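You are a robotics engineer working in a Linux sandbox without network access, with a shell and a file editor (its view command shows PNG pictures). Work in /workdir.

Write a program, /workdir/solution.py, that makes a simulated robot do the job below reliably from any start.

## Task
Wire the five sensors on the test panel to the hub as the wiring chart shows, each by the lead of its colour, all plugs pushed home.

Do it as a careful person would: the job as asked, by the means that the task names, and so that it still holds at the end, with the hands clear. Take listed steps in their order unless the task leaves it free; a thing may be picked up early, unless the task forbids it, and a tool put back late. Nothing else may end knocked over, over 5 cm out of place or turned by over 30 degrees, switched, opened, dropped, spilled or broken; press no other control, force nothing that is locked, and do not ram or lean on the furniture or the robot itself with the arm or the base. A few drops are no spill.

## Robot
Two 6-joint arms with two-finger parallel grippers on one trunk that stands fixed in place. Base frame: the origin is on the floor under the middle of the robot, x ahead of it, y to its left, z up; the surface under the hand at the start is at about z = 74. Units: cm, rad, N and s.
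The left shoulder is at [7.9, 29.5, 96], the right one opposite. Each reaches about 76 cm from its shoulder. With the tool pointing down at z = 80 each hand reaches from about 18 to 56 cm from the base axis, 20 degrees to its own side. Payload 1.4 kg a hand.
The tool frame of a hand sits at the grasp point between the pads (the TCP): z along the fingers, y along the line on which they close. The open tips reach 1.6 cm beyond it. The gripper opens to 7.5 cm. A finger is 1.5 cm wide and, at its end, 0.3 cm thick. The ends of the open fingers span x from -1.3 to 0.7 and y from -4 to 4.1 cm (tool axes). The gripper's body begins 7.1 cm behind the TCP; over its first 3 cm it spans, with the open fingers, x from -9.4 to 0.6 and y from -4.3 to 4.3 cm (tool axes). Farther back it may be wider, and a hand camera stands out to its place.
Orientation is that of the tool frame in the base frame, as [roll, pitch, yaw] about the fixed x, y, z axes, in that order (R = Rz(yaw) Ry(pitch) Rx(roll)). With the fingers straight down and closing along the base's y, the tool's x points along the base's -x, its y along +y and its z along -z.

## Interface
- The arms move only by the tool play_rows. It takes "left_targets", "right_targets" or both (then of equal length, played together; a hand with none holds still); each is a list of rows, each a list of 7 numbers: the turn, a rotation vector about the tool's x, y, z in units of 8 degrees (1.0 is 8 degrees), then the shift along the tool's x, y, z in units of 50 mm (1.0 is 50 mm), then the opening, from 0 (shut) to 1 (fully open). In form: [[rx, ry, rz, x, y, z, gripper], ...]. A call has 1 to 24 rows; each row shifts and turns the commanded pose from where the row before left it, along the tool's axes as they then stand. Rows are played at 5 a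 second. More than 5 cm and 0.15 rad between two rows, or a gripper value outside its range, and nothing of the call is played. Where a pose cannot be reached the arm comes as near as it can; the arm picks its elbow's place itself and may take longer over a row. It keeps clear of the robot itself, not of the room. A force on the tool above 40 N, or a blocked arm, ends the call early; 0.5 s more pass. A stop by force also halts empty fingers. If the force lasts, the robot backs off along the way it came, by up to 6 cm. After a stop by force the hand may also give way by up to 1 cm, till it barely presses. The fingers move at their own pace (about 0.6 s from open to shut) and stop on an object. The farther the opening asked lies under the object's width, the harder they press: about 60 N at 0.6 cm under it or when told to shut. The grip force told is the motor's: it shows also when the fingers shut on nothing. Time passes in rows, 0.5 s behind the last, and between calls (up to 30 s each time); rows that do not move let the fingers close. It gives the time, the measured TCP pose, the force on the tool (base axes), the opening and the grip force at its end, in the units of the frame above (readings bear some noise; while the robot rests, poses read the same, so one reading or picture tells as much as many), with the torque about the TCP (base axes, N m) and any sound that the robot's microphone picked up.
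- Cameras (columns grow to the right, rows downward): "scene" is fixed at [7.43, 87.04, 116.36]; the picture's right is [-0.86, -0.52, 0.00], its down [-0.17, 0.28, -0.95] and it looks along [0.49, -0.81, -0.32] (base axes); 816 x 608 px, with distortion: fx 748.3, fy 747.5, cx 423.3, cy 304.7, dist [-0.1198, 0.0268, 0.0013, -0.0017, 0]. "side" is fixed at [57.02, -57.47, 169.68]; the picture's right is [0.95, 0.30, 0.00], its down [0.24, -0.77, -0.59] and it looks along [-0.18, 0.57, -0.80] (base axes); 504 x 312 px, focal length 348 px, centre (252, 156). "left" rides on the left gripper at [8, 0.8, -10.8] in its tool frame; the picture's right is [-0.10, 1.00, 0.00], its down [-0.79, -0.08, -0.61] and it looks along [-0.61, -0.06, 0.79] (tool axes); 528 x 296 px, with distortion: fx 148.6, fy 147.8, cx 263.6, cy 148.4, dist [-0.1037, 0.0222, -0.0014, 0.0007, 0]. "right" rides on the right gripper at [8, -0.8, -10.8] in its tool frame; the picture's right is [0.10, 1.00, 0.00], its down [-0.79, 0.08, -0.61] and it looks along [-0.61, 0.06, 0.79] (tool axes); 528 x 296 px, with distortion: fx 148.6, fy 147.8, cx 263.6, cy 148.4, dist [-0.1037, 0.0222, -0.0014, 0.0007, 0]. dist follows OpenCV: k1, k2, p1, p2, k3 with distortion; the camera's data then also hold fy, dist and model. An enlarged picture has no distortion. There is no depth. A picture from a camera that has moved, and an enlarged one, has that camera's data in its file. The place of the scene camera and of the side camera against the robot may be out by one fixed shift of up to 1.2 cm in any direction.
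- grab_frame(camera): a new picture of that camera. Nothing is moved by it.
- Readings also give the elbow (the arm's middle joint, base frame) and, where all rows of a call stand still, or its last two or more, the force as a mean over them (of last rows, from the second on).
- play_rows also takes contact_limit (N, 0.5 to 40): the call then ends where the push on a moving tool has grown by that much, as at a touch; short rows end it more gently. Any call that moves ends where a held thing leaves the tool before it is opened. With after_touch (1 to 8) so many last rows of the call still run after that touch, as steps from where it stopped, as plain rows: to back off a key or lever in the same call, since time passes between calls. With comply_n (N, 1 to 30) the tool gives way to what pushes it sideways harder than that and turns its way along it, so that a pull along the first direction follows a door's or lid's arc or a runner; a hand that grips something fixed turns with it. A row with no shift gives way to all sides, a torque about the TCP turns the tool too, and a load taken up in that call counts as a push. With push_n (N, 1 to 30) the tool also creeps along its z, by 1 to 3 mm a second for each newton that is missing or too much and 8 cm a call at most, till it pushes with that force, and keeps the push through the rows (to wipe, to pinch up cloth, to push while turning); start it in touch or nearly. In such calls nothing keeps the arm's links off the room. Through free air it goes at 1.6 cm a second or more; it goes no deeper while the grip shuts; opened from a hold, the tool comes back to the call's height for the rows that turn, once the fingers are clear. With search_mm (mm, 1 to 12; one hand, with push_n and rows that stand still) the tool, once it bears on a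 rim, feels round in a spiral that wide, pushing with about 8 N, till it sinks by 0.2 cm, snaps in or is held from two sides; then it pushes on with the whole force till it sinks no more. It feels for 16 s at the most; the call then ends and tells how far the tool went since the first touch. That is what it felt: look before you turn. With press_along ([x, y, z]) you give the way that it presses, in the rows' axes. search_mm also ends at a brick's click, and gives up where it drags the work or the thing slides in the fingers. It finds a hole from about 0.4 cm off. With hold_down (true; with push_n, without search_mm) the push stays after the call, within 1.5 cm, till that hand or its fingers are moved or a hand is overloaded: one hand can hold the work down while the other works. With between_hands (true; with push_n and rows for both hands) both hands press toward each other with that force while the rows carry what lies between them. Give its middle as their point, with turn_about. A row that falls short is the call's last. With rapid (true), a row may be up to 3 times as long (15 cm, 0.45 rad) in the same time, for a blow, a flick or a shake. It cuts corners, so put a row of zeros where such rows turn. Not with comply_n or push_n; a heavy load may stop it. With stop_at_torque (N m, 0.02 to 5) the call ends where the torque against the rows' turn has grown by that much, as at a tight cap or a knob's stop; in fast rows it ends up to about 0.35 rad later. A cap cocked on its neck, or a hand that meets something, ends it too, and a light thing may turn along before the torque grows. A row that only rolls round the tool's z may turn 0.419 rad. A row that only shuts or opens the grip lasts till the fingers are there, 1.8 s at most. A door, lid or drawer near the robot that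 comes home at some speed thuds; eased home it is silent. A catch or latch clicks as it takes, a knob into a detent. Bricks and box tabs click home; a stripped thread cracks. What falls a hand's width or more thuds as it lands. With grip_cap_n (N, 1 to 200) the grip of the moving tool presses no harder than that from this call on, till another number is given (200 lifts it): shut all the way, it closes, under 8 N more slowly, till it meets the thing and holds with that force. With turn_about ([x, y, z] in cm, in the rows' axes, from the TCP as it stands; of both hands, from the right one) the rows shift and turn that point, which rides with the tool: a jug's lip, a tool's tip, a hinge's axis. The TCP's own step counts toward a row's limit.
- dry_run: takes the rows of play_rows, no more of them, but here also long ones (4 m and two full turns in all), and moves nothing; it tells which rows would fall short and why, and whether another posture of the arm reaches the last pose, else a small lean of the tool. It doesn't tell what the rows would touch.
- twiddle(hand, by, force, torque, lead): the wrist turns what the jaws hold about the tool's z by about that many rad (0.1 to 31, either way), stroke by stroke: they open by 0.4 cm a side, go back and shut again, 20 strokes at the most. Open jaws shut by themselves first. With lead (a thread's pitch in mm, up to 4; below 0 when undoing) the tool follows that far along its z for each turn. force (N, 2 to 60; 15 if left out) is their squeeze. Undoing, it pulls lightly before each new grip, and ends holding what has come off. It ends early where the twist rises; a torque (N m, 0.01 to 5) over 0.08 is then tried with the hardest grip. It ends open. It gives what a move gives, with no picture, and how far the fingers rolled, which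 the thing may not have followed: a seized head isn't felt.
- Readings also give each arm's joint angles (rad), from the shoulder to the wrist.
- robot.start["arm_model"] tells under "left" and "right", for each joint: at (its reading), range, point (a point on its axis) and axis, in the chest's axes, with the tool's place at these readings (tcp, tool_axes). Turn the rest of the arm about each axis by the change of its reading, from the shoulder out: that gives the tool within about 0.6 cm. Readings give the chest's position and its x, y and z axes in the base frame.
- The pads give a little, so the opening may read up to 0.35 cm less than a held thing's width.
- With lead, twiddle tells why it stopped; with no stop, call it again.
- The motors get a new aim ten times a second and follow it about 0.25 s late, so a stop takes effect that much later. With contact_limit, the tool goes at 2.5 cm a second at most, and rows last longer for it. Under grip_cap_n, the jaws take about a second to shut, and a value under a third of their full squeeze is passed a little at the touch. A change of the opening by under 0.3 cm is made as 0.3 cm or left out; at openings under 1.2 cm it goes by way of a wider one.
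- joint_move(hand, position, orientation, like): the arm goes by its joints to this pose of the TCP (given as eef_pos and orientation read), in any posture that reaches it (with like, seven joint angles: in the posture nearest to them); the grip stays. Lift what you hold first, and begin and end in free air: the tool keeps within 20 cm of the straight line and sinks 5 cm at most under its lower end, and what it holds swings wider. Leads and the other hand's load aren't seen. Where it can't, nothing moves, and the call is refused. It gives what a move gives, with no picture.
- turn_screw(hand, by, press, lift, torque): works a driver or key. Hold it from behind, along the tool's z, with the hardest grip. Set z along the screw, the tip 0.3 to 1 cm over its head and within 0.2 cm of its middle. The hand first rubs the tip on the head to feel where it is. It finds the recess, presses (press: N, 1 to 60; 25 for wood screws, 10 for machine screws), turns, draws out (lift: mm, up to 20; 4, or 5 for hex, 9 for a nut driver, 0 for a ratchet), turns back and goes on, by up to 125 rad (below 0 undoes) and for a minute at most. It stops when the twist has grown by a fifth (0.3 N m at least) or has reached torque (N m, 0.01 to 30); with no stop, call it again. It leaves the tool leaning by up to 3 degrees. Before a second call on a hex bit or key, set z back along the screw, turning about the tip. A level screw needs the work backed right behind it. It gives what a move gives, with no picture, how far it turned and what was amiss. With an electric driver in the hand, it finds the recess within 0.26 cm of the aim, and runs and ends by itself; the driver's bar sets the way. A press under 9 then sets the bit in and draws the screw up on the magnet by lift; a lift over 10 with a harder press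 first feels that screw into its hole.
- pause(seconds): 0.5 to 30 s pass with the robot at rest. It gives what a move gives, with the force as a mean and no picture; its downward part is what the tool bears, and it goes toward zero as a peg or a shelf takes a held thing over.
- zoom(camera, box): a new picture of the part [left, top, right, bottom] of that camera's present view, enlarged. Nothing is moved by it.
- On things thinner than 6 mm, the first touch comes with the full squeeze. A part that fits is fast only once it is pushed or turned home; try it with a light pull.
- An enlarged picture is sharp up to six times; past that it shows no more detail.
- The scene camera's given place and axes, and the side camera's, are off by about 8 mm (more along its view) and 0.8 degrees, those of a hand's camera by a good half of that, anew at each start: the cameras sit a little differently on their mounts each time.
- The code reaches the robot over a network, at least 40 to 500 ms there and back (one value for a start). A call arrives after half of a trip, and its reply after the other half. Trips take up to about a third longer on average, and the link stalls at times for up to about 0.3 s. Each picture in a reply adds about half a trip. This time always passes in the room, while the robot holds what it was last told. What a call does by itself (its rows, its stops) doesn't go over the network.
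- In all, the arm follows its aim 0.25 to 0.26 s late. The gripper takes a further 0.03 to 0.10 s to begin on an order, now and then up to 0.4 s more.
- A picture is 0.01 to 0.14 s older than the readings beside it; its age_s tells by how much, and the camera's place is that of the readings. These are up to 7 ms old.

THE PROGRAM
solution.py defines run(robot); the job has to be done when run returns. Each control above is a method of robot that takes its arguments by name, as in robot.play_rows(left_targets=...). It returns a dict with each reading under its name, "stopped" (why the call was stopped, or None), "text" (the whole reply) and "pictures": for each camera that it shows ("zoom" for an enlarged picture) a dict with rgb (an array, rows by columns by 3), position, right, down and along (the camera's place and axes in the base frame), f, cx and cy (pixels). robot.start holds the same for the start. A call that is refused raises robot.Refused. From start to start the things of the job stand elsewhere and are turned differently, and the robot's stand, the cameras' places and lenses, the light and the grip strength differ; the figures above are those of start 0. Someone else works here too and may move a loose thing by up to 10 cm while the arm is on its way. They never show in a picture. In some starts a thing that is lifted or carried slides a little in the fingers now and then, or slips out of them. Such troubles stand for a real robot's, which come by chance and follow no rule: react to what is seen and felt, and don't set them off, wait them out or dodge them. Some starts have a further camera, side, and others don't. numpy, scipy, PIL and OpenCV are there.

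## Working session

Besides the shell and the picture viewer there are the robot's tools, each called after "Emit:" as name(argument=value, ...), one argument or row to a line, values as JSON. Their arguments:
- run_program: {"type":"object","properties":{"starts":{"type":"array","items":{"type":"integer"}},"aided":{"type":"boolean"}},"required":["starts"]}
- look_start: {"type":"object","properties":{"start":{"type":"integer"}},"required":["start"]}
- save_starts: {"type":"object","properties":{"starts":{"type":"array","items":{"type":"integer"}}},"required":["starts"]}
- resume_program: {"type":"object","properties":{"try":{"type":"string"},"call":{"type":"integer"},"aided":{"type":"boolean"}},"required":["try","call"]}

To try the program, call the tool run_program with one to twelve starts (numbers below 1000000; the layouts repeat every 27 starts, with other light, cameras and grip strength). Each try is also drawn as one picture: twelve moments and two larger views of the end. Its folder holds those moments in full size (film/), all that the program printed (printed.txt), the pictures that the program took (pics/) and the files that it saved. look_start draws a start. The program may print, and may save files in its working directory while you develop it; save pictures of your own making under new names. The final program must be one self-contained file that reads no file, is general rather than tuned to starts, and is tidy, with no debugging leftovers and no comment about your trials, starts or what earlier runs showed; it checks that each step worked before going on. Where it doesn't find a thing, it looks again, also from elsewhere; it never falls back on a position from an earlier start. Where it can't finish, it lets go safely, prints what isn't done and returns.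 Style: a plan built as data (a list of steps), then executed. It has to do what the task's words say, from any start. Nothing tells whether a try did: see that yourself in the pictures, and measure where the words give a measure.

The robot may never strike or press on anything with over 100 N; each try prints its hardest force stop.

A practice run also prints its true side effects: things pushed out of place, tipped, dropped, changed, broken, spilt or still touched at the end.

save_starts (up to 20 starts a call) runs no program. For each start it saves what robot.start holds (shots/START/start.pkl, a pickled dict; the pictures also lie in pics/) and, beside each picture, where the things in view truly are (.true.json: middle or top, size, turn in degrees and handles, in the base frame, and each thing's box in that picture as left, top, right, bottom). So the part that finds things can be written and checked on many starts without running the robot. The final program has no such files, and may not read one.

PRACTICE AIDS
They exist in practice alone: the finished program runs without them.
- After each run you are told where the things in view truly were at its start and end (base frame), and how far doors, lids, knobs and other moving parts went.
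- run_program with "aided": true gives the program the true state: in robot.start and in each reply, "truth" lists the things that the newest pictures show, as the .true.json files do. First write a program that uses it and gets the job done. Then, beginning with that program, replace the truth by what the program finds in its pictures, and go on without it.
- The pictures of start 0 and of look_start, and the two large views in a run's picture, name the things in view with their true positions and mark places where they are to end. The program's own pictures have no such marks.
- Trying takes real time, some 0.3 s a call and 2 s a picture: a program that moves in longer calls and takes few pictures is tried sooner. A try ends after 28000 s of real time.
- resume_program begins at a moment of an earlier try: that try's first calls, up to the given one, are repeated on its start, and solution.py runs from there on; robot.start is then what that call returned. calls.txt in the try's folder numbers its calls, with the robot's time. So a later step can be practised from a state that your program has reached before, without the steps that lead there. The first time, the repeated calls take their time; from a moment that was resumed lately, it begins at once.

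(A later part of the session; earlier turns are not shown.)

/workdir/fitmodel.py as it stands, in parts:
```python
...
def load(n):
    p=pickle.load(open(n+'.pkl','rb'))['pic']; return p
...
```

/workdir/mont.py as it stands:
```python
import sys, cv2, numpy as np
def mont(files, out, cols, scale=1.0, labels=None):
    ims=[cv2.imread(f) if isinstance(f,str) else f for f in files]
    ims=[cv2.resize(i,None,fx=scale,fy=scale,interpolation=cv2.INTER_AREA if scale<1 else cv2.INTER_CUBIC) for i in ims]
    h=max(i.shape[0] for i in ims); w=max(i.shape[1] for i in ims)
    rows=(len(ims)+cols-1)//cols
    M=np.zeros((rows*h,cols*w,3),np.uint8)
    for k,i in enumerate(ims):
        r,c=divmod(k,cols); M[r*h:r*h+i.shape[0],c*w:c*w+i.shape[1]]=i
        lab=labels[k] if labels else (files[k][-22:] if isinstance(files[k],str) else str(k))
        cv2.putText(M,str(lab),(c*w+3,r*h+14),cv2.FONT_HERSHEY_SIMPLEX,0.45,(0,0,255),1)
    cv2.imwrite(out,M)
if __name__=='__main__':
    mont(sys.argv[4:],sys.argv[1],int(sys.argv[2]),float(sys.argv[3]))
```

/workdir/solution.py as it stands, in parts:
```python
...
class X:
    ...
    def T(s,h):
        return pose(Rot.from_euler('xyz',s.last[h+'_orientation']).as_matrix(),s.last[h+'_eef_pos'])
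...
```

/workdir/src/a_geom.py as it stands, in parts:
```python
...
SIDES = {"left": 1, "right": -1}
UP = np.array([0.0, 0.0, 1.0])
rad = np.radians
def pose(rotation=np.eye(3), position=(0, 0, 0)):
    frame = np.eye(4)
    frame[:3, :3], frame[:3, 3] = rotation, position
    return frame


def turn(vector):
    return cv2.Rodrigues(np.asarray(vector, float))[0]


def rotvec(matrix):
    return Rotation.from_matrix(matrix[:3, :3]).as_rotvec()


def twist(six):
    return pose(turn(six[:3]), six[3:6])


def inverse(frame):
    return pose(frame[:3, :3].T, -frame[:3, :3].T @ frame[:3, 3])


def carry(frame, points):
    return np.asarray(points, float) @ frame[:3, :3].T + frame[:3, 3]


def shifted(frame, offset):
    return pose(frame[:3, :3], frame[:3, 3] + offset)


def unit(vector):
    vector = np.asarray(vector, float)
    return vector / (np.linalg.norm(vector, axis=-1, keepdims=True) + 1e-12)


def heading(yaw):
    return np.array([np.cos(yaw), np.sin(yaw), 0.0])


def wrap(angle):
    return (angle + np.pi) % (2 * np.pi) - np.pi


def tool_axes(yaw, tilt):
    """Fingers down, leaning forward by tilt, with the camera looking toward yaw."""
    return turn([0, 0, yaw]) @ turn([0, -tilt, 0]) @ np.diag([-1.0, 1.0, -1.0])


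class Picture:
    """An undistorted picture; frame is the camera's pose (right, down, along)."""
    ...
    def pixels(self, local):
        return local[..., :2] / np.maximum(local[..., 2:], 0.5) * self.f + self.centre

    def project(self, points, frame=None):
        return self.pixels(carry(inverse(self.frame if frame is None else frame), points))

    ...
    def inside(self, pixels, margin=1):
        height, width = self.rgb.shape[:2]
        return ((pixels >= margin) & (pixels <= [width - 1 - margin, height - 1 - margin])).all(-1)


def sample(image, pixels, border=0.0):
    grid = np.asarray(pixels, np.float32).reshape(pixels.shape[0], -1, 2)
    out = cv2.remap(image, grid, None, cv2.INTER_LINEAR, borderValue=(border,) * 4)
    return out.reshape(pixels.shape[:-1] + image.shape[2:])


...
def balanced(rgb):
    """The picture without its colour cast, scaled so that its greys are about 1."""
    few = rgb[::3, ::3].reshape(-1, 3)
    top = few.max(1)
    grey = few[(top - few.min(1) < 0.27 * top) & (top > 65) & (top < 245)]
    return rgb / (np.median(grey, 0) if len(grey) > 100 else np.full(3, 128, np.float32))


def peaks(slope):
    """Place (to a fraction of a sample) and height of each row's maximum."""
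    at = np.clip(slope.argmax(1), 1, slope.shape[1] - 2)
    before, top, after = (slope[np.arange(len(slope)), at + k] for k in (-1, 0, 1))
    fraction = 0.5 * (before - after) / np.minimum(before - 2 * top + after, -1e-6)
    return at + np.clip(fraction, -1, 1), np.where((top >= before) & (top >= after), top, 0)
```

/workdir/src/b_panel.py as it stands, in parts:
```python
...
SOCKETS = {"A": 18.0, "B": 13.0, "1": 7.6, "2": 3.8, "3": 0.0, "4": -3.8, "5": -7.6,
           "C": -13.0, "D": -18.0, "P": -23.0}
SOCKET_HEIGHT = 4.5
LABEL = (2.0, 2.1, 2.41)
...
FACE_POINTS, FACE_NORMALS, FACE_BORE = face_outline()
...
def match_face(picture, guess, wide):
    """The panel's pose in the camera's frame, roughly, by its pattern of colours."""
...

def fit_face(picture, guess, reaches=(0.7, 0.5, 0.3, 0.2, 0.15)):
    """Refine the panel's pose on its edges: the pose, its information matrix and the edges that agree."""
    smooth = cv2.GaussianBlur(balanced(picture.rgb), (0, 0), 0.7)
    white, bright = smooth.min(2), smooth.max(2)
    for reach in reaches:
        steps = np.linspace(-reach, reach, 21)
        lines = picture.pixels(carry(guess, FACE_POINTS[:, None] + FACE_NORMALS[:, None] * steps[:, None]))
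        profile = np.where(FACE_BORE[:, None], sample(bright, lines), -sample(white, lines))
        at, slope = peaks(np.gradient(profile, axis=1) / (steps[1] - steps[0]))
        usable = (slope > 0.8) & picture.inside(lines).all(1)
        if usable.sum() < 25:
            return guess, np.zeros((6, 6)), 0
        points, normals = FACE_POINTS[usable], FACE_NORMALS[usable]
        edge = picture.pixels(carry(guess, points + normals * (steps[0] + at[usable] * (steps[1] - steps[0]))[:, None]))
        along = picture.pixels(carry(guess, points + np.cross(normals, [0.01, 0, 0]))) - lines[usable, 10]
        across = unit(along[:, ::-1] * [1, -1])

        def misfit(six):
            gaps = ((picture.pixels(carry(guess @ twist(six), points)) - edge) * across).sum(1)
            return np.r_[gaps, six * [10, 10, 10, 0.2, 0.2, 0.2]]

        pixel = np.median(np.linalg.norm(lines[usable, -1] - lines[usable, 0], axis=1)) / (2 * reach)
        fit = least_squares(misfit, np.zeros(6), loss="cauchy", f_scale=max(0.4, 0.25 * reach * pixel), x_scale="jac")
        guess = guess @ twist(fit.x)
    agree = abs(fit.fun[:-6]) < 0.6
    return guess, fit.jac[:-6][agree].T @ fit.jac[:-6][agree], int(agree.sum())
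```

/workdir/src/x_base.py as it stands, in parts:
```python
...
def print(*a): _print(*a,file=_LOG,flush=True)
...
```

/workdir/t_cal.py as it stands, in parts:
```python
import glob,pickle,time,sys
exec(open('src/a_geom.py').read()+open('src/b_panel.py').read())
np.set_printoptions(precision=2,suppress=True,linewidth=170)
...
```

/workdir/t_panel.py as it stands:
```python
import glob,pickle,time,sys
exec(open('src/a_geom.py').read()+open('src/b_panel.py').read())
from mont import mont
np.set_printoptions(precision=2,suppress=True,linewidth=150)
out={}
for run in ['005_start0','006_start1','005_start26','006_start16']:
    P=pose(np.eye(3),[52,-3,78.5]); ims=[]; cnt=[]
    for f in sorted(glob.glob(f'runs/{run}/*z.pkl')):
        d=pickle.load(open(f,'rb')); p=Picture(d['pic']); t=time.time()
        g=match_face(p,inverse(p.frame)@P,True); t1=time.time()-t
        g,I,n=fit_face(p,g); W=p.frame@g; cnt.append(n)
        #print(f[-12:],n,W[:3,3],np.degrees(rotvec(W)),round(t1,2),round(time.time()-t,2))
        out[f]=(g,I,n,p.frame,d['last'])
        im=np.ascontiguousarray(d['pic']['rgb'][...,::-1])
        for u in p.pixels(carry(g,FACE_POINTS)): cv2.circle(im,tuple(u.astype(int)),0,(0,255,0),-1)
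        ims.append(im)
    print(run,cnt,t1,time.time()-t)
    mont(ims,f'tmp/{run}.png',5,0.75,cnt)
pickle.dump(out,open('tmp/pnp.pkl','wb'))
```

Emit:
run_program(
  starts=[0,3,14],
)

```text
start 0: the program ran to its end; ended at 16 s after 19 calls; force stops 0; side effects: none; picture: runs/007_start0/film.png
truly, at the start (base frame, cm): yellow lead middle [30.1, 8.0, 74.3]; yellow plug middle [40.3, 4.8, 74.7], turned -122.0 degrees; yellow plug middle [37.2, 0.1, 74.7], turned -123.0 degrees; orange lead middle [36.6, -28.4, 74.3]; orange plug middle [47.0, -26.0, 74.7], turned -92.0 degrees; orange plug middle [46.8, -31.6, 74.7], turned -92.0 degrees; green lead middle [55.1, 32.4, 74.3]; green plug middle [62.8, 39.2, 74.7], turned -57.0 degrees; green plug middle [65.8, 34.5, 74.7], turned -57.0 degrees; purple lead middle [29.8, 20.1, 74.6]; purple plug middle [39.2, 21.0, 74.9], turned 103.0 degrees; purple plug middle [38.9, 15.3, 74.7], turned 56.0 degrees; black lead middle [30.8, -5.2, 74.3]; black plug middle [41.4, -6.6, 74.7], turned -113.0 degrees; black plug middle [39.2, -11.8, 74.7], turned -113.0 degrees
truly, at the end (base frame, cm): yellow lead middle [30.1, 8.0, 74.3]; yellow plug middle [40.3, 4.8, 74.7], turned -122.0 degrees; yellow plug middle [37.2, 0.1, 74.7], turned -123.0 degrees; orange lead middle [36.6, -28.4, 74.3]; orange plug middle [47.0, -26.0, 74.7], turned -92.0 degrees; orange plug middle [46.8, -31.6, 74.7], turned -92.0 degrees; green lead middle [55.1, 32.4, 74.3]; green plug middle [62.8, 39.2, 74.7], turned -57.0 degrees; green plug middle [65.8, 34.5, 74.7], turned -57.0 degrees; purple lead middle [29.8, 20.1, 74.6]; purple plug middle [39.2, 21.0, 74.9], turned 103.0 degrees; purple plug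 middle [38.9, 15.3, 74.7], turned 56.0 degrees; black lead middle [30.8, -5.2, 74.3]; black plug middle [41.4, -6.6, 74.7], turned -113.0 degrees; black plug middle [39.2, -11.8, 74.7], turned -113.0 degrees

start 3: the program ran to its end; ended at 19 s after 19 calls; force stops 0; side effects: none; picture: runs/007_start3/film.png
truly, at the start (base frame, cm): yellow lead middle [33.6, 5.3, 74.3]; yellow plug middle [43.4, 9.4, 74.7], turned -83.0 degrees; yellow plug middle [44.1, 3.8, 74.7], turned -82.0 degrees; orange lead middle [48.7, -31.0, 74.3]; orange plug middle [55.4, -22.7, 74.7], turned -54.0 degrees; orange plug middle [58.7, -27.2, 74.7], turned -54.0 degrees; green lead middle [41.6, 37.5, 74.3]; green plug middle [51.7, 41.0, 74.7], turned -86.0 degrees; green plug middle [52.1, 35.4, 74.7], turned -86.0 degrees; purple lead middle [40.9, 16.7, 74.3]; purple plug middle [51.6, 16.7, 74.7], turned -105.0 degrees; purple plug middle [50.2, 11.3, 74.7], turned -105.0 degrees; black lead middle [40.5, -15.1, 74.3]; black plug middle [49.1, -8.8, 74.7], turned -69.0 degrees; black plug middle [51.2, -14.0, 74.7], turned -69.0 degrees
truly, at the end (base frame, cm): yellow lead middle [33.6, 5.3, 74.3]; yellow plug middle [43.4, 9.4, 74.7], turned -83.0 degrees; yellow plug middle [44.1, 3.8, 74.7], turned -82.0 degrees; orange lead middle [48.7, -31.0, 74.3]; orange plug middle [55.4, -22.7, 74.7], turned -54.0 degrees; orange plug middle [58.7, -27.2, 74.7], turned -54.0 degrees; green lead middle [41.6, 37.5, 74.3]; green plug middle [51.7, 41.0, 74.7], turned -86.0 degrees; green plug middle [52.1, 35.4, 74.7], turned -86.0 degrees; purple lead middle [40.9, 16.7, 74.3]; purple plug middle [51.6, 16.7, 74.7], turned -105.0 degrees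; purple plug middle [50.2, 11.3, 74.7], turned -105.0 degrees; black lead middle [40.5, -15.1, 74.3]; black plug middle [49.1, -8.8, 74.7], turned -69.0 degrees; black plug middle [51.2, -14.0, 74.7], turned -69.0 degrees

start 14: the program ran to its end; ended at 18 s after 19 calls; force stops 0; side effects: none; picture: runs/007_start14/film.png
truly, at the start (base frame, cm): yellow lead middle [30.8, 4.1, 74.3]; yellow plug middle [41.4, 4.6, 74.7], turned -103.0 degrees; yellow plug middle [40.2, -0.9, 74.7], turned -103.0 degrees; orange lead middle [29.4, -27.8, 74.3]; orange plug middle [39.9, -25.5, 74.7], turned -93.0 degrees; orange plug middle [39.6, -31.1, 74.7], turned -93.0 degrees; green lead middle [32.9, 23.0, 74.3]; green plug middle [43.1, 25.9, 74.7], turned -89.0 degrees; green plug middle [43.2, 20.3, 74.7], turned -89.0 degrees; purple lead middle [28.6, 14.0, 74.3]; purple plug middle [39.0, 16.0, 74.7], turned -94.0 degrees; purple plug middle [38.6, 10.4, 74.7], turned -94.0 degrees; black lead middle [32.4, -18.4, 74.3]; black plug middle [42.0, -13.6, 74.7], turned -78.0 degrees; black plug middle [43.1, -19.1, 74.7], turned -78.0 degrees; wiring chart middle [73.0, -11.2, 87.3], turned -97.0 degrees
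truly, at the end (base frame, cm): yellow lead middle [30.8, 4.1, 74.3]; yellow plug middle [41.4, 4.6, 74.7], turned -103.0 degrees; yellow plug middle [40.2, -0.9, 74.7], turned -103.0 degrees; orange lead middle [29.4, -27.8, 74.3]; orange plug middle [39.9, -25.5, 74.7], turned -93.0 degrees; orange plug middle [39.6, -31.1, 74.7], turned -93.0 degrees; green lead middle [32.9, 23.0, 74.3]; green plug middle [43.1, 25.9, 74.7], turned -89.0 degrees; green plug middle [43.2, 20.3, 74.7], turned -89.0 degrees; purple lead middle [28.6, 14.0, 74.3]; purple plug middle [39.0, 16.0, 74.7], turned -94.0 degrees; purple plug middle [38.6, 10.4, 74.7], turned -94.0 degrees; black lead middle [32.4, -18.4, 74.3]; black plug middle [42.0, -13.6, 74.7], turned -78.0 degrees; black plug middle [43.1, -19.1, 74.7], turned -78.0 degrees; wiring chart middle [73.0, -11.2, 87.3], turned -97.0 degrees
```

```bash
cd /workdir; python3 mont.py tmp/a.png 3 1.0 runs/007_start0/{left1,left0.25,full}.png runs/007_start3/{right1,right0.6,right0.25}.png;  python3 mont.py tmp/b.png 2 1.0 runs/007_start{0,14}/prof.png; python3 -c "
import pickle
for n in ['full','left1']:
    p=pickle.load(open(f'runs/007_start0/{n}.pkl','rb'))['pic']; print({k:v for k,v in p.items() if k!='rgb'},p['rgb'].shape)"
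```

```text
{'position': array([29.94, 30.93, 99.78]), 'right': array([ 0.0961,  0.9951, -0.0229]), 'down': array([ 0.8812, -0.0744,  0.4668]), 'along': array([ 0.4628, -0.065 , -0.8841]), 'f': 134.1, 'cx': 264.4, 'cy': 147.6, 'age_s': 0.022} (296, 528, 3)
{'position': array([29.9 , 30.91, 99.85]), 'right': array([ 0.0962,  0.9951, -0.0217]), 'down': array([ 0.8803, -0.0749,  0.4685]), 'along': array([ 0.4646, -0.0642, -0.8832]), 'f': 710.9, 'cx': 262.1, 'cy': 213.8, 'age_s': 0.035} (296, 528, 3)
```

View /workdir/tmp/a.png

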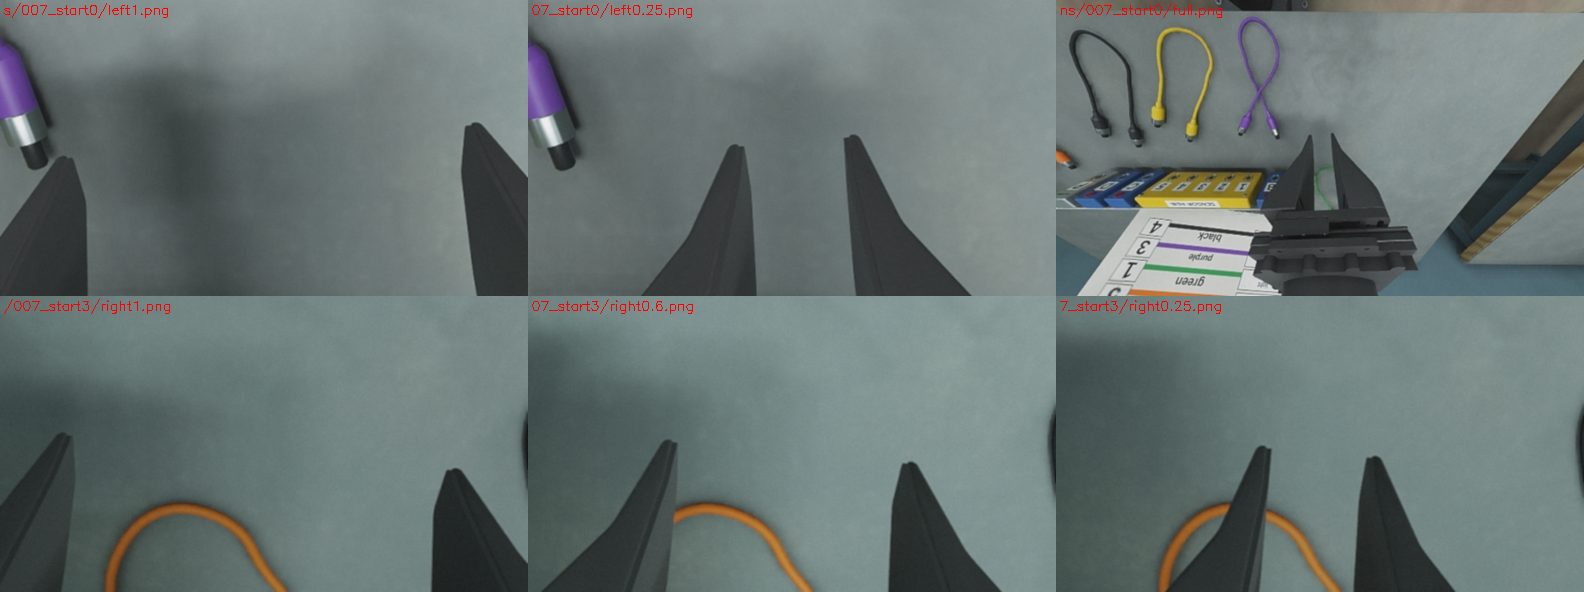

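View /workdir/tmp/b.png

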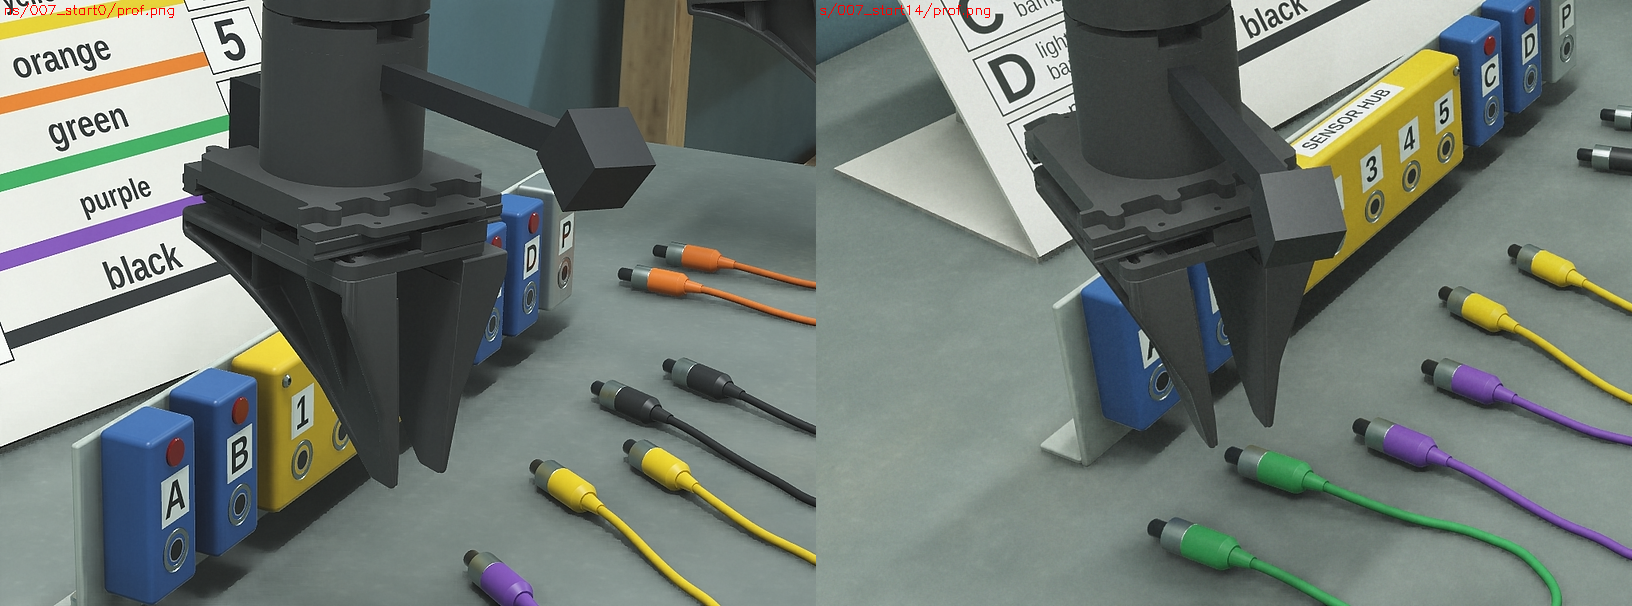

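```bash
cd /workdir; cat > t_tips.py <<'E'
import glob,pickle,time,sys
exec(open('src/a_geom.py').read())
np.set_printoptions(precision=2,suppress=True,linewidth=170)
for run in ['007_start0','007_start3','007_start14']:
  for h in SIDES:
    ds=[pickle.load(open(f'runs/{run}/{h}{g}.pkl','rb')) for g in (1,0.6,0.25)]
    ps=[Picture(d['pic']) for d in ds]; l=ds[-1]['last']
    M=inverse(pose(Rotation.from_euler('xyz',l[h+'_orientation']).as_matrix(),l[h+'_eef_pos']))@ps[-1].frame
    G=[cv2.GaussianBlur(p.rgb.max(2),(0,0),1) for p in ps]; bg=np.max(G,0)
    obs=[]
    for d,p,g in zip(ds,ps,G):
        w=d['last'][h+'_opening']/2
        for s in(-1,1):
            u0=p.project([0.6,s*(w+.15),1.6],M); r=p.f/14.5
            lab,n=ndimage.label(ndimage.binary_opening(g<0.75*bg,iterations=2))
            yy,xx=np.nonzero(lab); near=(abs(xx-u0[0])<1.1*r)&(abs(yy-u0[1])<1.1*r)
            k=np.bincount(lab[yy,xx][near]).argmax(); yy,xx=np.nonzero(lab==k); t=yy<=yy.min()+0.12*r
            obs.append((p,s*(w+.15),[xx[t].mean(),yy.min()]))
    f=lambda z:np.concatenate([p.project(np.array([0,y,0])+z,M)-u for p,y,u in obs])
    r=least_squares(f,[0.6,0,1.6],loss='soft_l1'); print(run,h,'tip',r.x,'res',r.fun.round(1),M[:3,3])
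E
python3 t_tips.py
```

```text
007_start0 left tip [0.93 0.28 0.71] res [-0.1  0.5  0.2  0.2 -0.1  0.1 -0.3 -0.   0.8 -0.5 -0.3 -0.2] [  8.01   0.89 -10.76]
007_start0 right tip [0.83 0.35 1.48] res [  0.1  -0.1   0.6   1.    0.3   0.5  -0.    0.8   0.1  -0.9 -11.4 -12.6] [  8.01  -0.72 -10.87]
007_start3 left tip [ 1.2  -0.6   1.46] res [-0.4 -1.   0.6  0.9  0.3 -0.4 -0.3  0.7  0.5 -1.  -0.7  0.5] [  8.03   0.71 -10.76]
007_start3 right tip [ 0.38 -0.05  0.96] res [ 0.1  2.   1.1 -1.9  0.2  0.4 -0.2 -1.9 -0.2  0.8 -0.9 -0.2] [  8.    -0.77 -10.89]
007_start14 left tip [ 1.36  0.08 -0.33] res [-1.  -0.7  0.1  1.   0.7 -0.7 -0.5  0.4  0.3 -0.7  0.1  0.7] [  8.     0.69 -10.75]
007_start14 right tip [0.61 0.23 2.05] res [ 0.  -0.6 -0.2  0.3  0.3  0.7  0.7  0.3 -0.4  0.1 -0.3 -0.9] [  8.    -0.81 -10.87]
```

```bash
cd /workdir; python3 - <<'E'
s=open('src/b_panel.py').read()
i=s.index('def fit_face')
s=s[:i]+'''def fit_face(picture, guess, reaches=(0.7, 0.5, 0.3, 0.2, 0.15)):
    """Refine the panel's pose on its edges: the pose, its covariance and how many edges agree."""
    smooth = cv2.GaussianBlur(balanced(picture.rgb), (0, 0), 0.7)
    white, bright = smooth.min(2), smooth.max(2)
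    kinds = np.c_[FACE_BORE, ~FACE_BORE & (FACE_NORMALS[:, 1] != 0), ~FACE_BORE & (FACE_NORMALS[:, 1] == 0)]
    for reach in reaches:
        steps = np.linspace(-reach, reach, 21)
        lines = picture.pixels(carry(guess, FACE_POINTS[:, None] + FACE_NORMALS[:, None] * steps[:, None]))
        profile = np.where(FACE_BORE[:, None], sample(bright, lines), -sample(white, lines))
        at, slope = peaks(np.gradient(profile, axis=1) / (steps[1] - steps[0]))
        usable = (slope > 0.8) & picture.inside(lines).all(1)
        if usable.sum() < 25:
            return guess, np.eye(6), 0
        points, normals = FACE_POINTS[usable], FACE_NORMALS[usable]
        edge = picture.pixels(carry(guess, points + normals * (steps[0] + at[usable] * (steps[1] - steps[0]))[:, None]))
        along = picture.pixels(carry(guess, points + np.cross(normals, [0.01, 0, 0]))) - lines[usable, 10]
        across = unit(along[:, ::-1] * [1, -1])
        across *= np.sign(((lines[usable, -1] - lines[usable, 0]) * across).sum(1))[:, None]

        def misfit(x):
            """x holds the change of pose, and how far blur has moved each kind of edge."""
            gaps = ((picture.pixels(carry(guess @ twist(x), points)) - edge) * across).sum(1) + kinds[usable] @ x[6:]
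            return np.r_[gaps, x[:8] * [10, 10, 10, 0.2, 0.2, 0.2, 2, 2], 10 * (x[8] - x[7])]

        pixel = np.median(np.linalg.norm(lines[usable, -1] - lines[usable, 0], axis=1)) / (2 * reach)
        fit = least_squares(misfit, np.zeros(9), loss="cauchy", f_scale=max(0.4, 0.25 * reach * pixel), x_scale="jac")
        guess = guess @ twist(fit.x)
    agree = abs(fit.fun) < 0.6
    spread = np.linalg.inv(fit.jac[agree].T @ fit.jac[agree] + 1e-3 * np.eye(9))[:6, :6]
    return guess, 0.5 ** 2 * spread, int(agree[:-9].sum())

'''
open('src/b_panel.py','w').write(s)
E
python3 t_panel.py; python3 t_cal.py | grep -E "start|off\+sag rms"
```

```text
005_start0 [189, 237, 192, 176, 255, 255, 269, 219, 264, 253, 171, 237, 248, 271, 149, 218, 234, 142, 196, 290, 283, 126, 213, 191, 231, 216, 277, 250] 0.3884439468383789 0.4315626621246338
006_start1 [149, 197, 249, 202, 199, 218, 251, 268, 179, 222, 139, 166, 256, 228, 184, 223, 170, 95, 224, 265, 262, 146, 162, 188, 218, 196, 237, 232] 0.398024320602417 0.44159507751464844
005_start26 [136, 169, 196, 154, 194, 191, 212, 206, 174, 203, 143, 174, 245, 228, 219, 230, 154, 147, 182, 252, 253, 148, 196, 231, 247, 172, 257, 271] 0.4006171226501465 0.44263625144958496
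006_start16 [105, 187, 178, 130, 189, 167, 192, 206, 160, 184, 141, 179, 227, 218, 232, 197, 167, 192, 196, 249, 244, 126, 156, 196, 251, 179, 231, 260] 0.3998439311981201 0.44268321990966797
005_start0 fk 0.09086283517983405
  off+sag rms deg [0.13 0.29 0.1 ] cm [0.05 0.06 0.05] panel -0.1 [49.09  7.35 77.95]
006_start1 fk 0.07623356020831851
  off+sag rms deg [0.24 0.33 0.52] cm [0.09 0.07 0.06] panel 0.2 [48.35 -2.02 77.9 ]
005_start26 fk 0.08424731382420005
  off+sag rms deg [0.12 0.51 0.18] cm [0.1  0.1  0.06] panel 0.6 [54.18 -6.79 77.72]
006_start16 fk 0.07208710874241075
  off+sag rms deg [0.17 0.45 0.17] cm [0.11 0.68 0.06] panel 0.9 [ 54.29 -11.33  77.7 ]
```

```bash
cd /workdir; sed -i 's/^SOCKET_HEIGHT = 4.5/SOCKET_HEIGHT = 4.0/' src/b_panel.py; cat > src/c_rig.py <<'E'

JOINTS = [0, 1, 3, 4, 5, 6]
FULL_OPENING = 7.5
FINGERTIP = np.array([0.6, 0.0, 1.45])


class Failed(Exception):
    """A step did not work; the text says what was seen or felt."""


def read_pose(reply, side):
    return pose(Rotation.from_euler("xyz", reply[side + "_orientation"]).as_matrix(), reply[side + "_eef_pos"])


class Arm:
    """The kinematics of one arm, in the terms of its own readings."""

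    def __init__(self, start, side):
        model = start["arm_model"][side]
        chest = pose(np.array(start["chest axes"]).T, start["chest position"])
        self.axes = unit(np.array(model["axis"])[JOINTS]) @ chest[:3, :3].T
        self.points = carry(chest, np.array(model["point"])[JOINTS])
        self.zero = np.array(model["at"])[JOINTS]
        self.limits = np.array(model["range"])[JOINTS]
        self.tool = chest @ pose(Rotation.from_matrix(np.array(model["tool_axes"]).T).as_matrix(), model["tcp"])
        self.mount = inverse(read_pose(start, side)) @ Picture(start["pictures"][side]).frame
        self.camera = self.mount.copy()

    def chain(self, angles):
        """The tool's pose, and each joint's axis and a point on it."""
        frame, axes, points = np.eye(4), [], []
        for axis, point, angle in zip(self.axes, self.points, angles - self.zero):
            axes.append(frame[:3, :3] @ axis)
            points.append(carry(frame, point))
            spin = turn(axis * angle)
            frame = frame @ pose(spin, point - spin @ point)
        return frame @ self.tool, np.array(axes), np.array(points)

    def solve(self, goal):
        """Joint angles for a pose of the tool, and their room to the limits (below 0: out of reach)."""
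        wrist = carry(goal @ inverse(self.tool), self.points[5]) - self.points[0]
        angles = np.array([np.arctan2(wrist[1], wrist[0]) * self.axes[0, 2], 0.8, 1.7, 0.2, np.pi / 2, 0.0])
        bearing = wrap(np.arctan2(goal[1, 2] - goal[1, 0], goal[0, 2] - goal[0, 0]) - np.arctan2(wrist[1], wrist[0]))
        angles[5] = bearing * self.axes[5, 2]
        for _ in range(25):
            frame, axes, points = self.chain(angles)
            gap = np.r_[20 * cv2.Rodrigues(goal[:3, :3] @ frame[:3, :3].T)[0].ravel(), goal[:3, 3] - frame[:3, 3]]
            if np.linalg.norm(gap) < 0.02:
                break
            jacobian = np.c_[20 * axes, np.cross(axes, frame[:3, 3] - points)].T
            step = jacobian.T @ np.linalg.solve(jacobian @ jacobian.T + np.eye(6), gap)
            angles = angles + step / max(1, abs(step).max() / 0.4)
        else:
            return angles, -1.0
        return angles, min((angles - self.limits[:, 0]).min(), (self.limits[:, 1] - angles).min(), angles[2] - 0.45)

    def error(self, angles, values):
        """What the joints' offsets and their sag under the arm's weight do to the tool's pose."""
        _, axes, points = self.chain(angles)
        levers = [np.cross(points[4] - points[j], -UP) @ axes[j] / 40 for j in (1, 2, 3)]
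        frame = np.eye(4)
        for axis, point, angle in zip(axes, points, values[:6] + np.r_[0, values[6:9] * levers, 0, 0]):
            spin = turn(axis * angle)
            frame = frame @ pose(spin, point - spin @ point)
        return frame


class Calibration:
    """A Kalman filter for the panel's place and for how far each hand truly is from its reading.

    For each arm it holds the joints' offsets (6), their sag (3), the camera's mount (6) and a
    slack (6) that is forgotten as the arm moves on.
    """

    SLACK = np.r_[[0.005] * 3, [0.1] * 3]
    ARM = np.r_[0.015, 0.015, 0.015, 0.03, 0.03, 0.06, [0.012] * 3, [0.008] * 3, [0.15] * 3, SLACK]
    FIRST = {"left": 4, "right": 25}

    def __init__(self, arms, table):
        self.arms = arms
        self.mean = np.r_[52.0, 0.0, table + SOCKET_HEIGHT, 0.0, np.zeros(42)]
        self.spread = np.diag(np.r_[30, 30, 1.0, 0.5, self.ARM, self.ARM] ** 2)

    def panel(self, state=None):
        state = self.mean if state is None else state
        return pose(turn([0, 0, state[3]]), state[:3])

    def ends(self, side, angles, state=None):
        """The true pose of the hand is before @ reading @ after."""
        values = (self.mean if state is None else state)[self.FIRST[side]:][:21]
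        return self.arms[side].error(angles, values), twist(values[9:15] + values[15:21])

    def hand(self, side, reading, angles, state=None):
        before, after = self.ends(side, angles, state)
        return before @ reading @ after

    def moved(self, side, distance):
        keep = np.ones(len(self.mean))
        slack = np.arange(15, 21) + self.FIRST[side]
        keep[slack] = np.exp(-distance / 25)
        self.mean *= keep
        self.spread *= np.outer(keep, keep)
        self.spread[slack, slack] += self.SLACK ** 2 * (1 - keep[slack] ** 2)

    def update(self, misfit, noise, gate):
        """Take in a measurement, given as its misfit for any state, unless it is too unlikely."""
        state = self.mean.copy()
        for _ in range(3):
            gap = misfit(state)
            slope = np.array([misfit(state + step) - gap for step in 1e-5 * np.eye(len(state))]).T / 1e-5
            surprise = gap + slope @ (self.mean - state)
            doubt = slope @ self.spread @ slope.T + noise
            gain = self.spread @ slope.T @ np.linalg.inv(doubt)
            state = self.mean - gain @ surprise
        if surprise @ np.linalg.solve(doubt, surprise) > gate:
            return False
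        self.mean, self.spread = state, self.spread - gain @ doubt @ gain.T
        return True


class Rig:
    """Moves the hands and takes pictures, all in true (calibrated) poses."""

    def __init__(self, robot):
        self.robot, self.reply = robot, robot.start
        self.arms = {side: Arm(robot.start, side) for side in SIDES}
        self.calibration = Calibration(self.arms, 74.0)
        self.opening = {side: FULL_OPENING for side in SIDES}

    @property
    def panel(self):
        return self.calibration.panel()

    @property
    def table(self):
        return self.calibration.mean[2] - SOCKET_HEIGHT

    def angles(self, side):
        return np.array(self.reply[side + "_joint angles"])[JOINTS]

    def hand(self, side):
        return self.calibration.hand(side, read_pose(self.reply, side), self.angles(side))

    def gap(self, side):
        return self.reply[side + "_opening"]

    def force(self, side):
        return np.array(self.reply.get(side + "_mean force", self.reply[side + "_contact_force"]))

    def reaches(self, side, goal, room=0.06):
        return self.arms[side].solve(goal)[1] > room

    def play(self, side, rows, **options):
        """Play rows (turn in rad, shift in cm); returns why the call was stopped, if it was."""
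        grip = float(np.clip(self.opening[side] / FULL_OPENING, 0, 1))
        rows = [[*map(float, np.r_[np.degrees(row[:3]) / 8, np.array(row[3:]) / 5]), grip] for row in rows]
        for first in range(0, len(rows), 24):
            before = read_pose(self.reply, side)
            self.reply = self.robot.play_rows(**{side + "_targets": rows[first:first + 24]}, **options)
            change = inverse(before) @ read_pose(self.reply, side)
            self.calibration.moved(side, 0.5 + np.linalg.norm(change[:3, 3]) + 40 * np.linalg.norm(rotvec(change)))
            if self.reply["stopped"]:
                break
        return self.reply["stopped"]

    def move(self, side, *goals, opening=None, step=3.0, rest=1, **options):
        """Go in straight lines through these true poses."""
        if opening is not None:
            self.opening[side] = opening
        here, rows = read_pose(self.reply, side), []
        for goal in goals:
            before, after = self.calibration.ends(side, self.arms[side].solve(goal)[0])
            there = inverse(before) @ goal @ inverse(after)
            spin, way = rotvec(inverse(here) @ there), there[:3, 3] - here[:3, 3]
            count = int(max(1, np.ceil(np.linalg.norm(way) / step), np.ceil(np.linalg.norm(spin) / 0.13)))
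            rows += [np.r_[spin, way @ here[:3, :3] @ turn(spin * k / count)] / count for k in range(count)]
            here = there
        return self.play(side, rows + [np.zeros(6)] * rest, **options)

    def grip(self, side, opening, rows=2):
        self.opening[side] = opening
        self.play(side, [np.zeros(6)] * rows)
        return self.gap(side)

    def shoot(self, side, box):
        """An enlarged picture from a hand's camera, with the camera's true pose."""
        reply = self.robot.zoom(camera=side, box=[int(round(edge)) for edge in box])
        picture = Picture(reply["pictures"]["zoom"])
        picture.side, picture.angles = side, self.angles(side)
        picture.reading = picture.frame @ inverse(self.arms[side].mount)
        picture.frame = self.camera(picture)
        return picture

    def camera(self, picture, state=None):
        hand = self.calibration.hand(picture.side, picture.reading, picture.angles, state)
        return hand @ self.arms[picture.side].camera

    def look(self, side, point, zoom):
        """A picture about a point in the room, enlarged by zoom."""
        lens = self.robot.start["pictures"][side]
        size = np.array(lens["rgb"].shape[1::-1])
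        local = carry(inverse(self.hand(side) @ self.arms[side].camera), point)
        flat = local[:2] / max(local[2], 1.0)
        flat *= 1 + lens.get("dist", [0])[0] * min(flat @ flat, 1.5)
        half = size / zoom / 2
        middle = np.clip(flat * lens["f"] + [lens["cx"], lens["cy"]], half, size - half)
        return self.shoot(side, np.r_[middle - half, middle + half])

    def sight_panel(self, picture, wide=False):
        """Improve the calibration by a picture of the panel; tells whether it was recognised."""
        expected = inverse(picture.frame) @ self.panel
        for search in ([True] if wide else [None, False]):
            guess = expected if search is None else match_face(picture, expected, search)
            seen, noise, support = fit_face(picture, guess)

            def misfit(state):
                gap = inverse(seen) @ inverse(self.camera(picture, state)) @ self.calibration.panel(state)
                return np.r_[rotvec(gap), gap[:3, 3]]

            floor = np.diag(np.r_[[0.001] * 3, [0.015] * 3] ** 2)
            if support >= 70 and self.calibration.update(misfit, noise + floor, 45):
                picture.frame = self.camera(picture)
                return True
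        return False

    def find_fingertips(self, side):
        """Measure where the fingertips are as the hand's camera sees them, against the bare table."""
        arm, views = self.arms[side], []
        for opening in (FULL_OPENING, 4.6, 1.8):
            gap = self.grip(side, opening, rows=3)
            picture = self.look(side, carry(self.hand(side), FINGERTIP), 4)
            views.append((picture, cv2.GaussianBlur(picture.rgb.max(2), (0, 0), 1), gap))
        bare = np.max([grey for _, grey, _ in views], 0)
        tips = []
        for picture, grey, gap in views:
            parts = ndimage.label(ndimage.binary_opening(grey < 0.72 * bare, iterations=2))[0]
            rows, columns = np.nonzero(parts)
            scale = picture.f / np.linalg.norm(FINGERTIP - arm.mount[:3, 3])
            for sign in (-1, 1):
                point = FINGERTIP + [0, sign * (gap / 2 + 0.15), 0]
                u, v = picture.project(point, arm.mount)
                near = (abs(columns - u) < 1.2 * scale) & (abs(rows - v) < 1.4 * scale)
                if near.any():
                    finger = parts[rows, columns] == np.bincount(parts[rows, columns][near]).argmax()
                    top = rows[finger].min()
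                    tips.append((picture, point, [columns[finger & (rows <= top + 0.12 * scale)].mean(), top]))

        def misfit(shift):
            return np.ravel([picture.project(point, shifted(arm.mount, shift)) - at for picture, point, at in tips])

        if len(tips) < 5:
            return False
        fit = least_squares(misfit, least_squares(misfit, np.zeros(3), loss="soft_l1").x, loss="cauchy")
        if (abs(fit.fun).reshape(-1, 2).max(1) < 2.5).sum() < 5:
            return False
        arm.camera = shifted(arm.mount, fit.x)
        return True

E
cat > src/x_dev.py <<'E'

import pickle, time
np.set_printoptions(precision=2, suppress=True, linewidth=170)
_LOG = open('out.txt', 'w')
_T0 = time.time()
def log(*a):
    print(*a, file=_LOG, flush=True)
class Spy:
    def __init__(s, robot):
        s.r = robot; s.start = robot.start; s.Refused = robot.Refused; s.n = 0; s.truth = robot.start.get('truth'); s.t = 0
    def __getattr__(s, name):
        def f(**k):
            r = getattr(s.r, name)(**k); s.n += 1
            if r.get('truth'): s.truth = r['truth']
            if 'time_s' in r:
                s.t = r['time_s']
                h = 'left' if 'left_targets' in k or k.get('hand') == 'left' else 'right'
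                opts = {a: (np.round(b, 2).tolist()) for a, b in k.items() if not a.endswith('targets') and a != 'hand'}
                known = ('time_s', 'left_', 'right_', 'chest', 'left joints', 'right joints')
                extra = [l for l in r['text'].split('\n') if not l.startswith(known)]
                log(f"  [{s.n} t={s.t} {name} {h[0]} n={len(k.get(h + '_targets', []))} {opts or ''}] {r[h + '_eef_pos']} F={r.get(h + '_mean force', r[h + '_contact_force'])} gap={r[h + '_opening']} {r['stopped'] or ''} {extra or ''}")
            return r
        return f
def snap(rig, name, P, half=10, cams=('scene',)):
    for cam in cams:
        c = rig.robot.start['pictures'][cam]
        d = np.array(P) - c['position']; z = d @ c['along']
        u = c['cx'] + c['f'] * (d @ c['right']) / z; v = c['cy'] + c['f'] * (d @ c['down']) / z
        w = half * c['f'] / z; H, W = c['rgb'].shape[:2]
        r = rig.robot.zoom(camera=cam, box=[int(b) for b in (max(0, u - w), max(0, v - w * H / W), min(W, u + w), min(H, v + w * H / W))])
        cv2.imwrite(f'{name}_{cam}.png', r['pictures']['zoom']['rgb'][..., ::-1])
def keep(picture, name, **more):
    d = dict(picture.__dict__); d['rgb'] = d['rgb'].astype(np.uint8); d.update(more)
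    pickle.dump(d, open(name + '.pkl', 'wb')); cv2.imwrite(name + '.png', d['rgb'][..., ::-1])
def true_plugs(rig, colour):
    return [t for t in rig.robot.truth if t['name'] == colour + ' plug']
def calibrate(rig):
    for side, s in SIDES.items():
        rig.move(side, pose(tool_axes(0, rad(-10)), [34, 34 * s, 90]))
        log('tips', rig.find_fingertips(side), (rig.arms[side].camera - rig.arms[side].mount)[:3, 3])
    for side, s in SIDES.items():
        for k, (p, yaw, tilt) in enumerate([([36, 10 * s, 92], -20 * s, 45), ([39, 0, 85], 0, 45), ([41, 20 * s, 84], -35 * s, 38), ([40, 12 * s, 84], 10 * s, 38)]):
            p = np.array(p, float)
            if k: p[:2] += rig.panel[:2, 3] - [52, 0]
            rig.move(side, pose(tool_axes(rad(yaw), rad(tilt)), p), opening=1.5)
            pic = rig.look(side, rig.panel[:3, 3], 2)
            log('sight', rig.sight_panel(pic, wide=k == 0), rig.calibration.mean[:4], np.degrees(rig.calibration.mean[rig.calibration.FIRST[side]:][:6]))
        rig.move(side, pose(tool_axes(0, 0), [28, 40 * s, 96]))
E
cat > src/x_exp1.py <<'E'
TILT=rad(38)
def at(point,yaw,tilt=TILT):
    R=tool_axes(yaw,tilt); return pose(R,np.array(point)-R@FINGERTIP+[0,0,-0.62]+heading(yaw)*-0.1)
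def run(robot):
    rig=Rig(Spy(robot)); calibrate(rig); h='left'
    for c0,yaw,sock in (([40.3,4.8,74.75],-32,'2'),):
        yaw=rad(yaw); c=np.array(c0)-heading(yaw)*0.95; c[2]=rig.table+.75
        rig.move(h,at(c+[0,0,8],yaw),opening=3.5)
        rig.move(h,at(c+[0,0,3],yaw)); keep(rig.look(h,c,4),'g0')
        rig.move(h,at(c+[0,0,-1],yaw),step=.4,contact_limit=5); log('tip z',carry(rig.hand(h),FINGERTIP),rig.table)
        keep(rig.look(h,c,4),'g1'); snap(rig,'g1',c,7)
        rig.grip(h,0,3); snap(rig,'g2',c,7); keep(rig.look(h,c,4),'g2')
        rig.move(h,at(c+[0,0,4],yaw)); snap(rig,'g3',c+[0,0,4],14); keep(rig.look(h,c+[0,0,4],4),'g3')
        S=carry(rig.panel,[0,SOCKETS[sock],0]); py=rig.calibration.mean[3]
        for k in range(2):
            S=carry(rig.panel,[0,SOCKETS[sock],0])
            rig.move(h,at(S-heading(py)*4.7,py)); p=rig.look(h,S,2.5); log(rig.sight_panel(p)); keep(p,f'i{k}'); log(true_plugs(rig,'yellow'),S)
        snap(rig,'i1',S,7,('scene','side'))
        S=carry(rig.panel,[0,SOCKETS[sock],0])
        rig.move(h,at(S-heading(py)*3.5,py)); snap(rig,'i2',S,7); log(true_plugs(rig,'yellow'))
        ax=list(map(float,rig.hand(h)[:3,:3].T@heading(py)))
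        rig.play(h,[np.zeros(6)]*8,push_n=20,search_mm=5,press_along=ax); snap(rig,'i3',S,7); log(true_plugs(rig,'yellow'))
        keep(rig.look(h,S,4),'i3')
        rig.play(h,[np.zeros(6)]*8,push_n=30,press_along=ax); snap(rig,'i4',S,7); log(true_plugs(rig,'yellow'))
        rig.grip(h,2.4); rig.move(h,shifted(rig.hand(h),[-1,0,4]),shifted(rig.hand(h),[-5,0,14])); snap(rig,'i5',S-[6,0,0],16,('scene','side')); log(true_plugs(rig,'yellow'))
E
cat src/a_geom.py src/b_panel.py src/c_rig.py src/x_dev.py src/x_exp1.py > solution.py
```

```text
(no output)
```

Emit:
run_program(
  starts=[0],
  aided=true,
)

```text
start 0: the program ran to its end; ended at 63 s after 61 calls; force stops 1, the hardest at 40 N; side effects: none; picture: runs/008_start0/film.png
truly, at the start (base frame, cm): yellow lead middle [30.1, 8.0, 74.3]; yellow plug middle [40.3, 4.8, 74.7], turned -122.0 degrees; yellow plug middle [37.2, 0.1, 74.7], turned -123.0 degrees; orange lead middle [36.6, -28.4, 74.3]; orange plug middle [47.0, -26.0, 74.7], turned -92.0 degrees; orange plug middle [46.8, -31.6, 74.7], turned -92.0 degrees; green lead middle [55.1, 32.4, 74.3]; green plug middle [62.8, 39.2, 74.7], turned -57.0 degrees; green plug middle [65.8, 34.5, 74.7], turned -57.0 degrees; purple lead middle [29.8, 20.1, 74.6]; purple plug middle [39.2, 21.0, 74.9], turned 103.0 degrees; purple plug middle [38.9, 15.3, 74.7], turned 56.0 degrees; black lead middle [30.8, -5.2, 74.3]; black plug middle [41.4, -6.6, 74.7], turned -113.0 degrees; black plug middle [39.2, -11.8, 74.7], turned -113.0 degrees
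truly, at the end (base frame, cm): yellow lead middle [34.3, 11.1, 75.3]; yellow plug middle [47.0, 11.4, 77.9], turned -93.0 degrees; yellow plug middle [37.5, 0.0, 74.7], turned -142.0 degrees; orange lead middle [36.6, -28.4, 74.3]; orange plug middle [47.0, -26.0, 74.7], turned -92.0 degrees; orange plug middle [46.8, -31.6, 74.7], turned -92.0 degrees; green lead middle [55.1, 32.4, 74.3]; green plug middle [62.8, 39.2, 74.7], turned -57.0 degrees; green plug middle [65.8, 34.5, 74.7], turned -57.0 degrees; purple lead middle [29.8, 20.1, 74.6]; purple plug middle [39.2, 21.0, 74.9], turned 103.0 degrees; purple plug middle [38.9, 15.3, 74.7], turned 56.0 degrees; black lead middle [30.8, -5.2, 74.3]; black plug middle [41.4, -6.6, 74.7], turned -113.0 degrees; black plug middle [39.2, -11.8, 74.7], turned -113.0 degrees; wiring chart middle [73.6, 2.2, 87.3], turned -102.0 degrees
```

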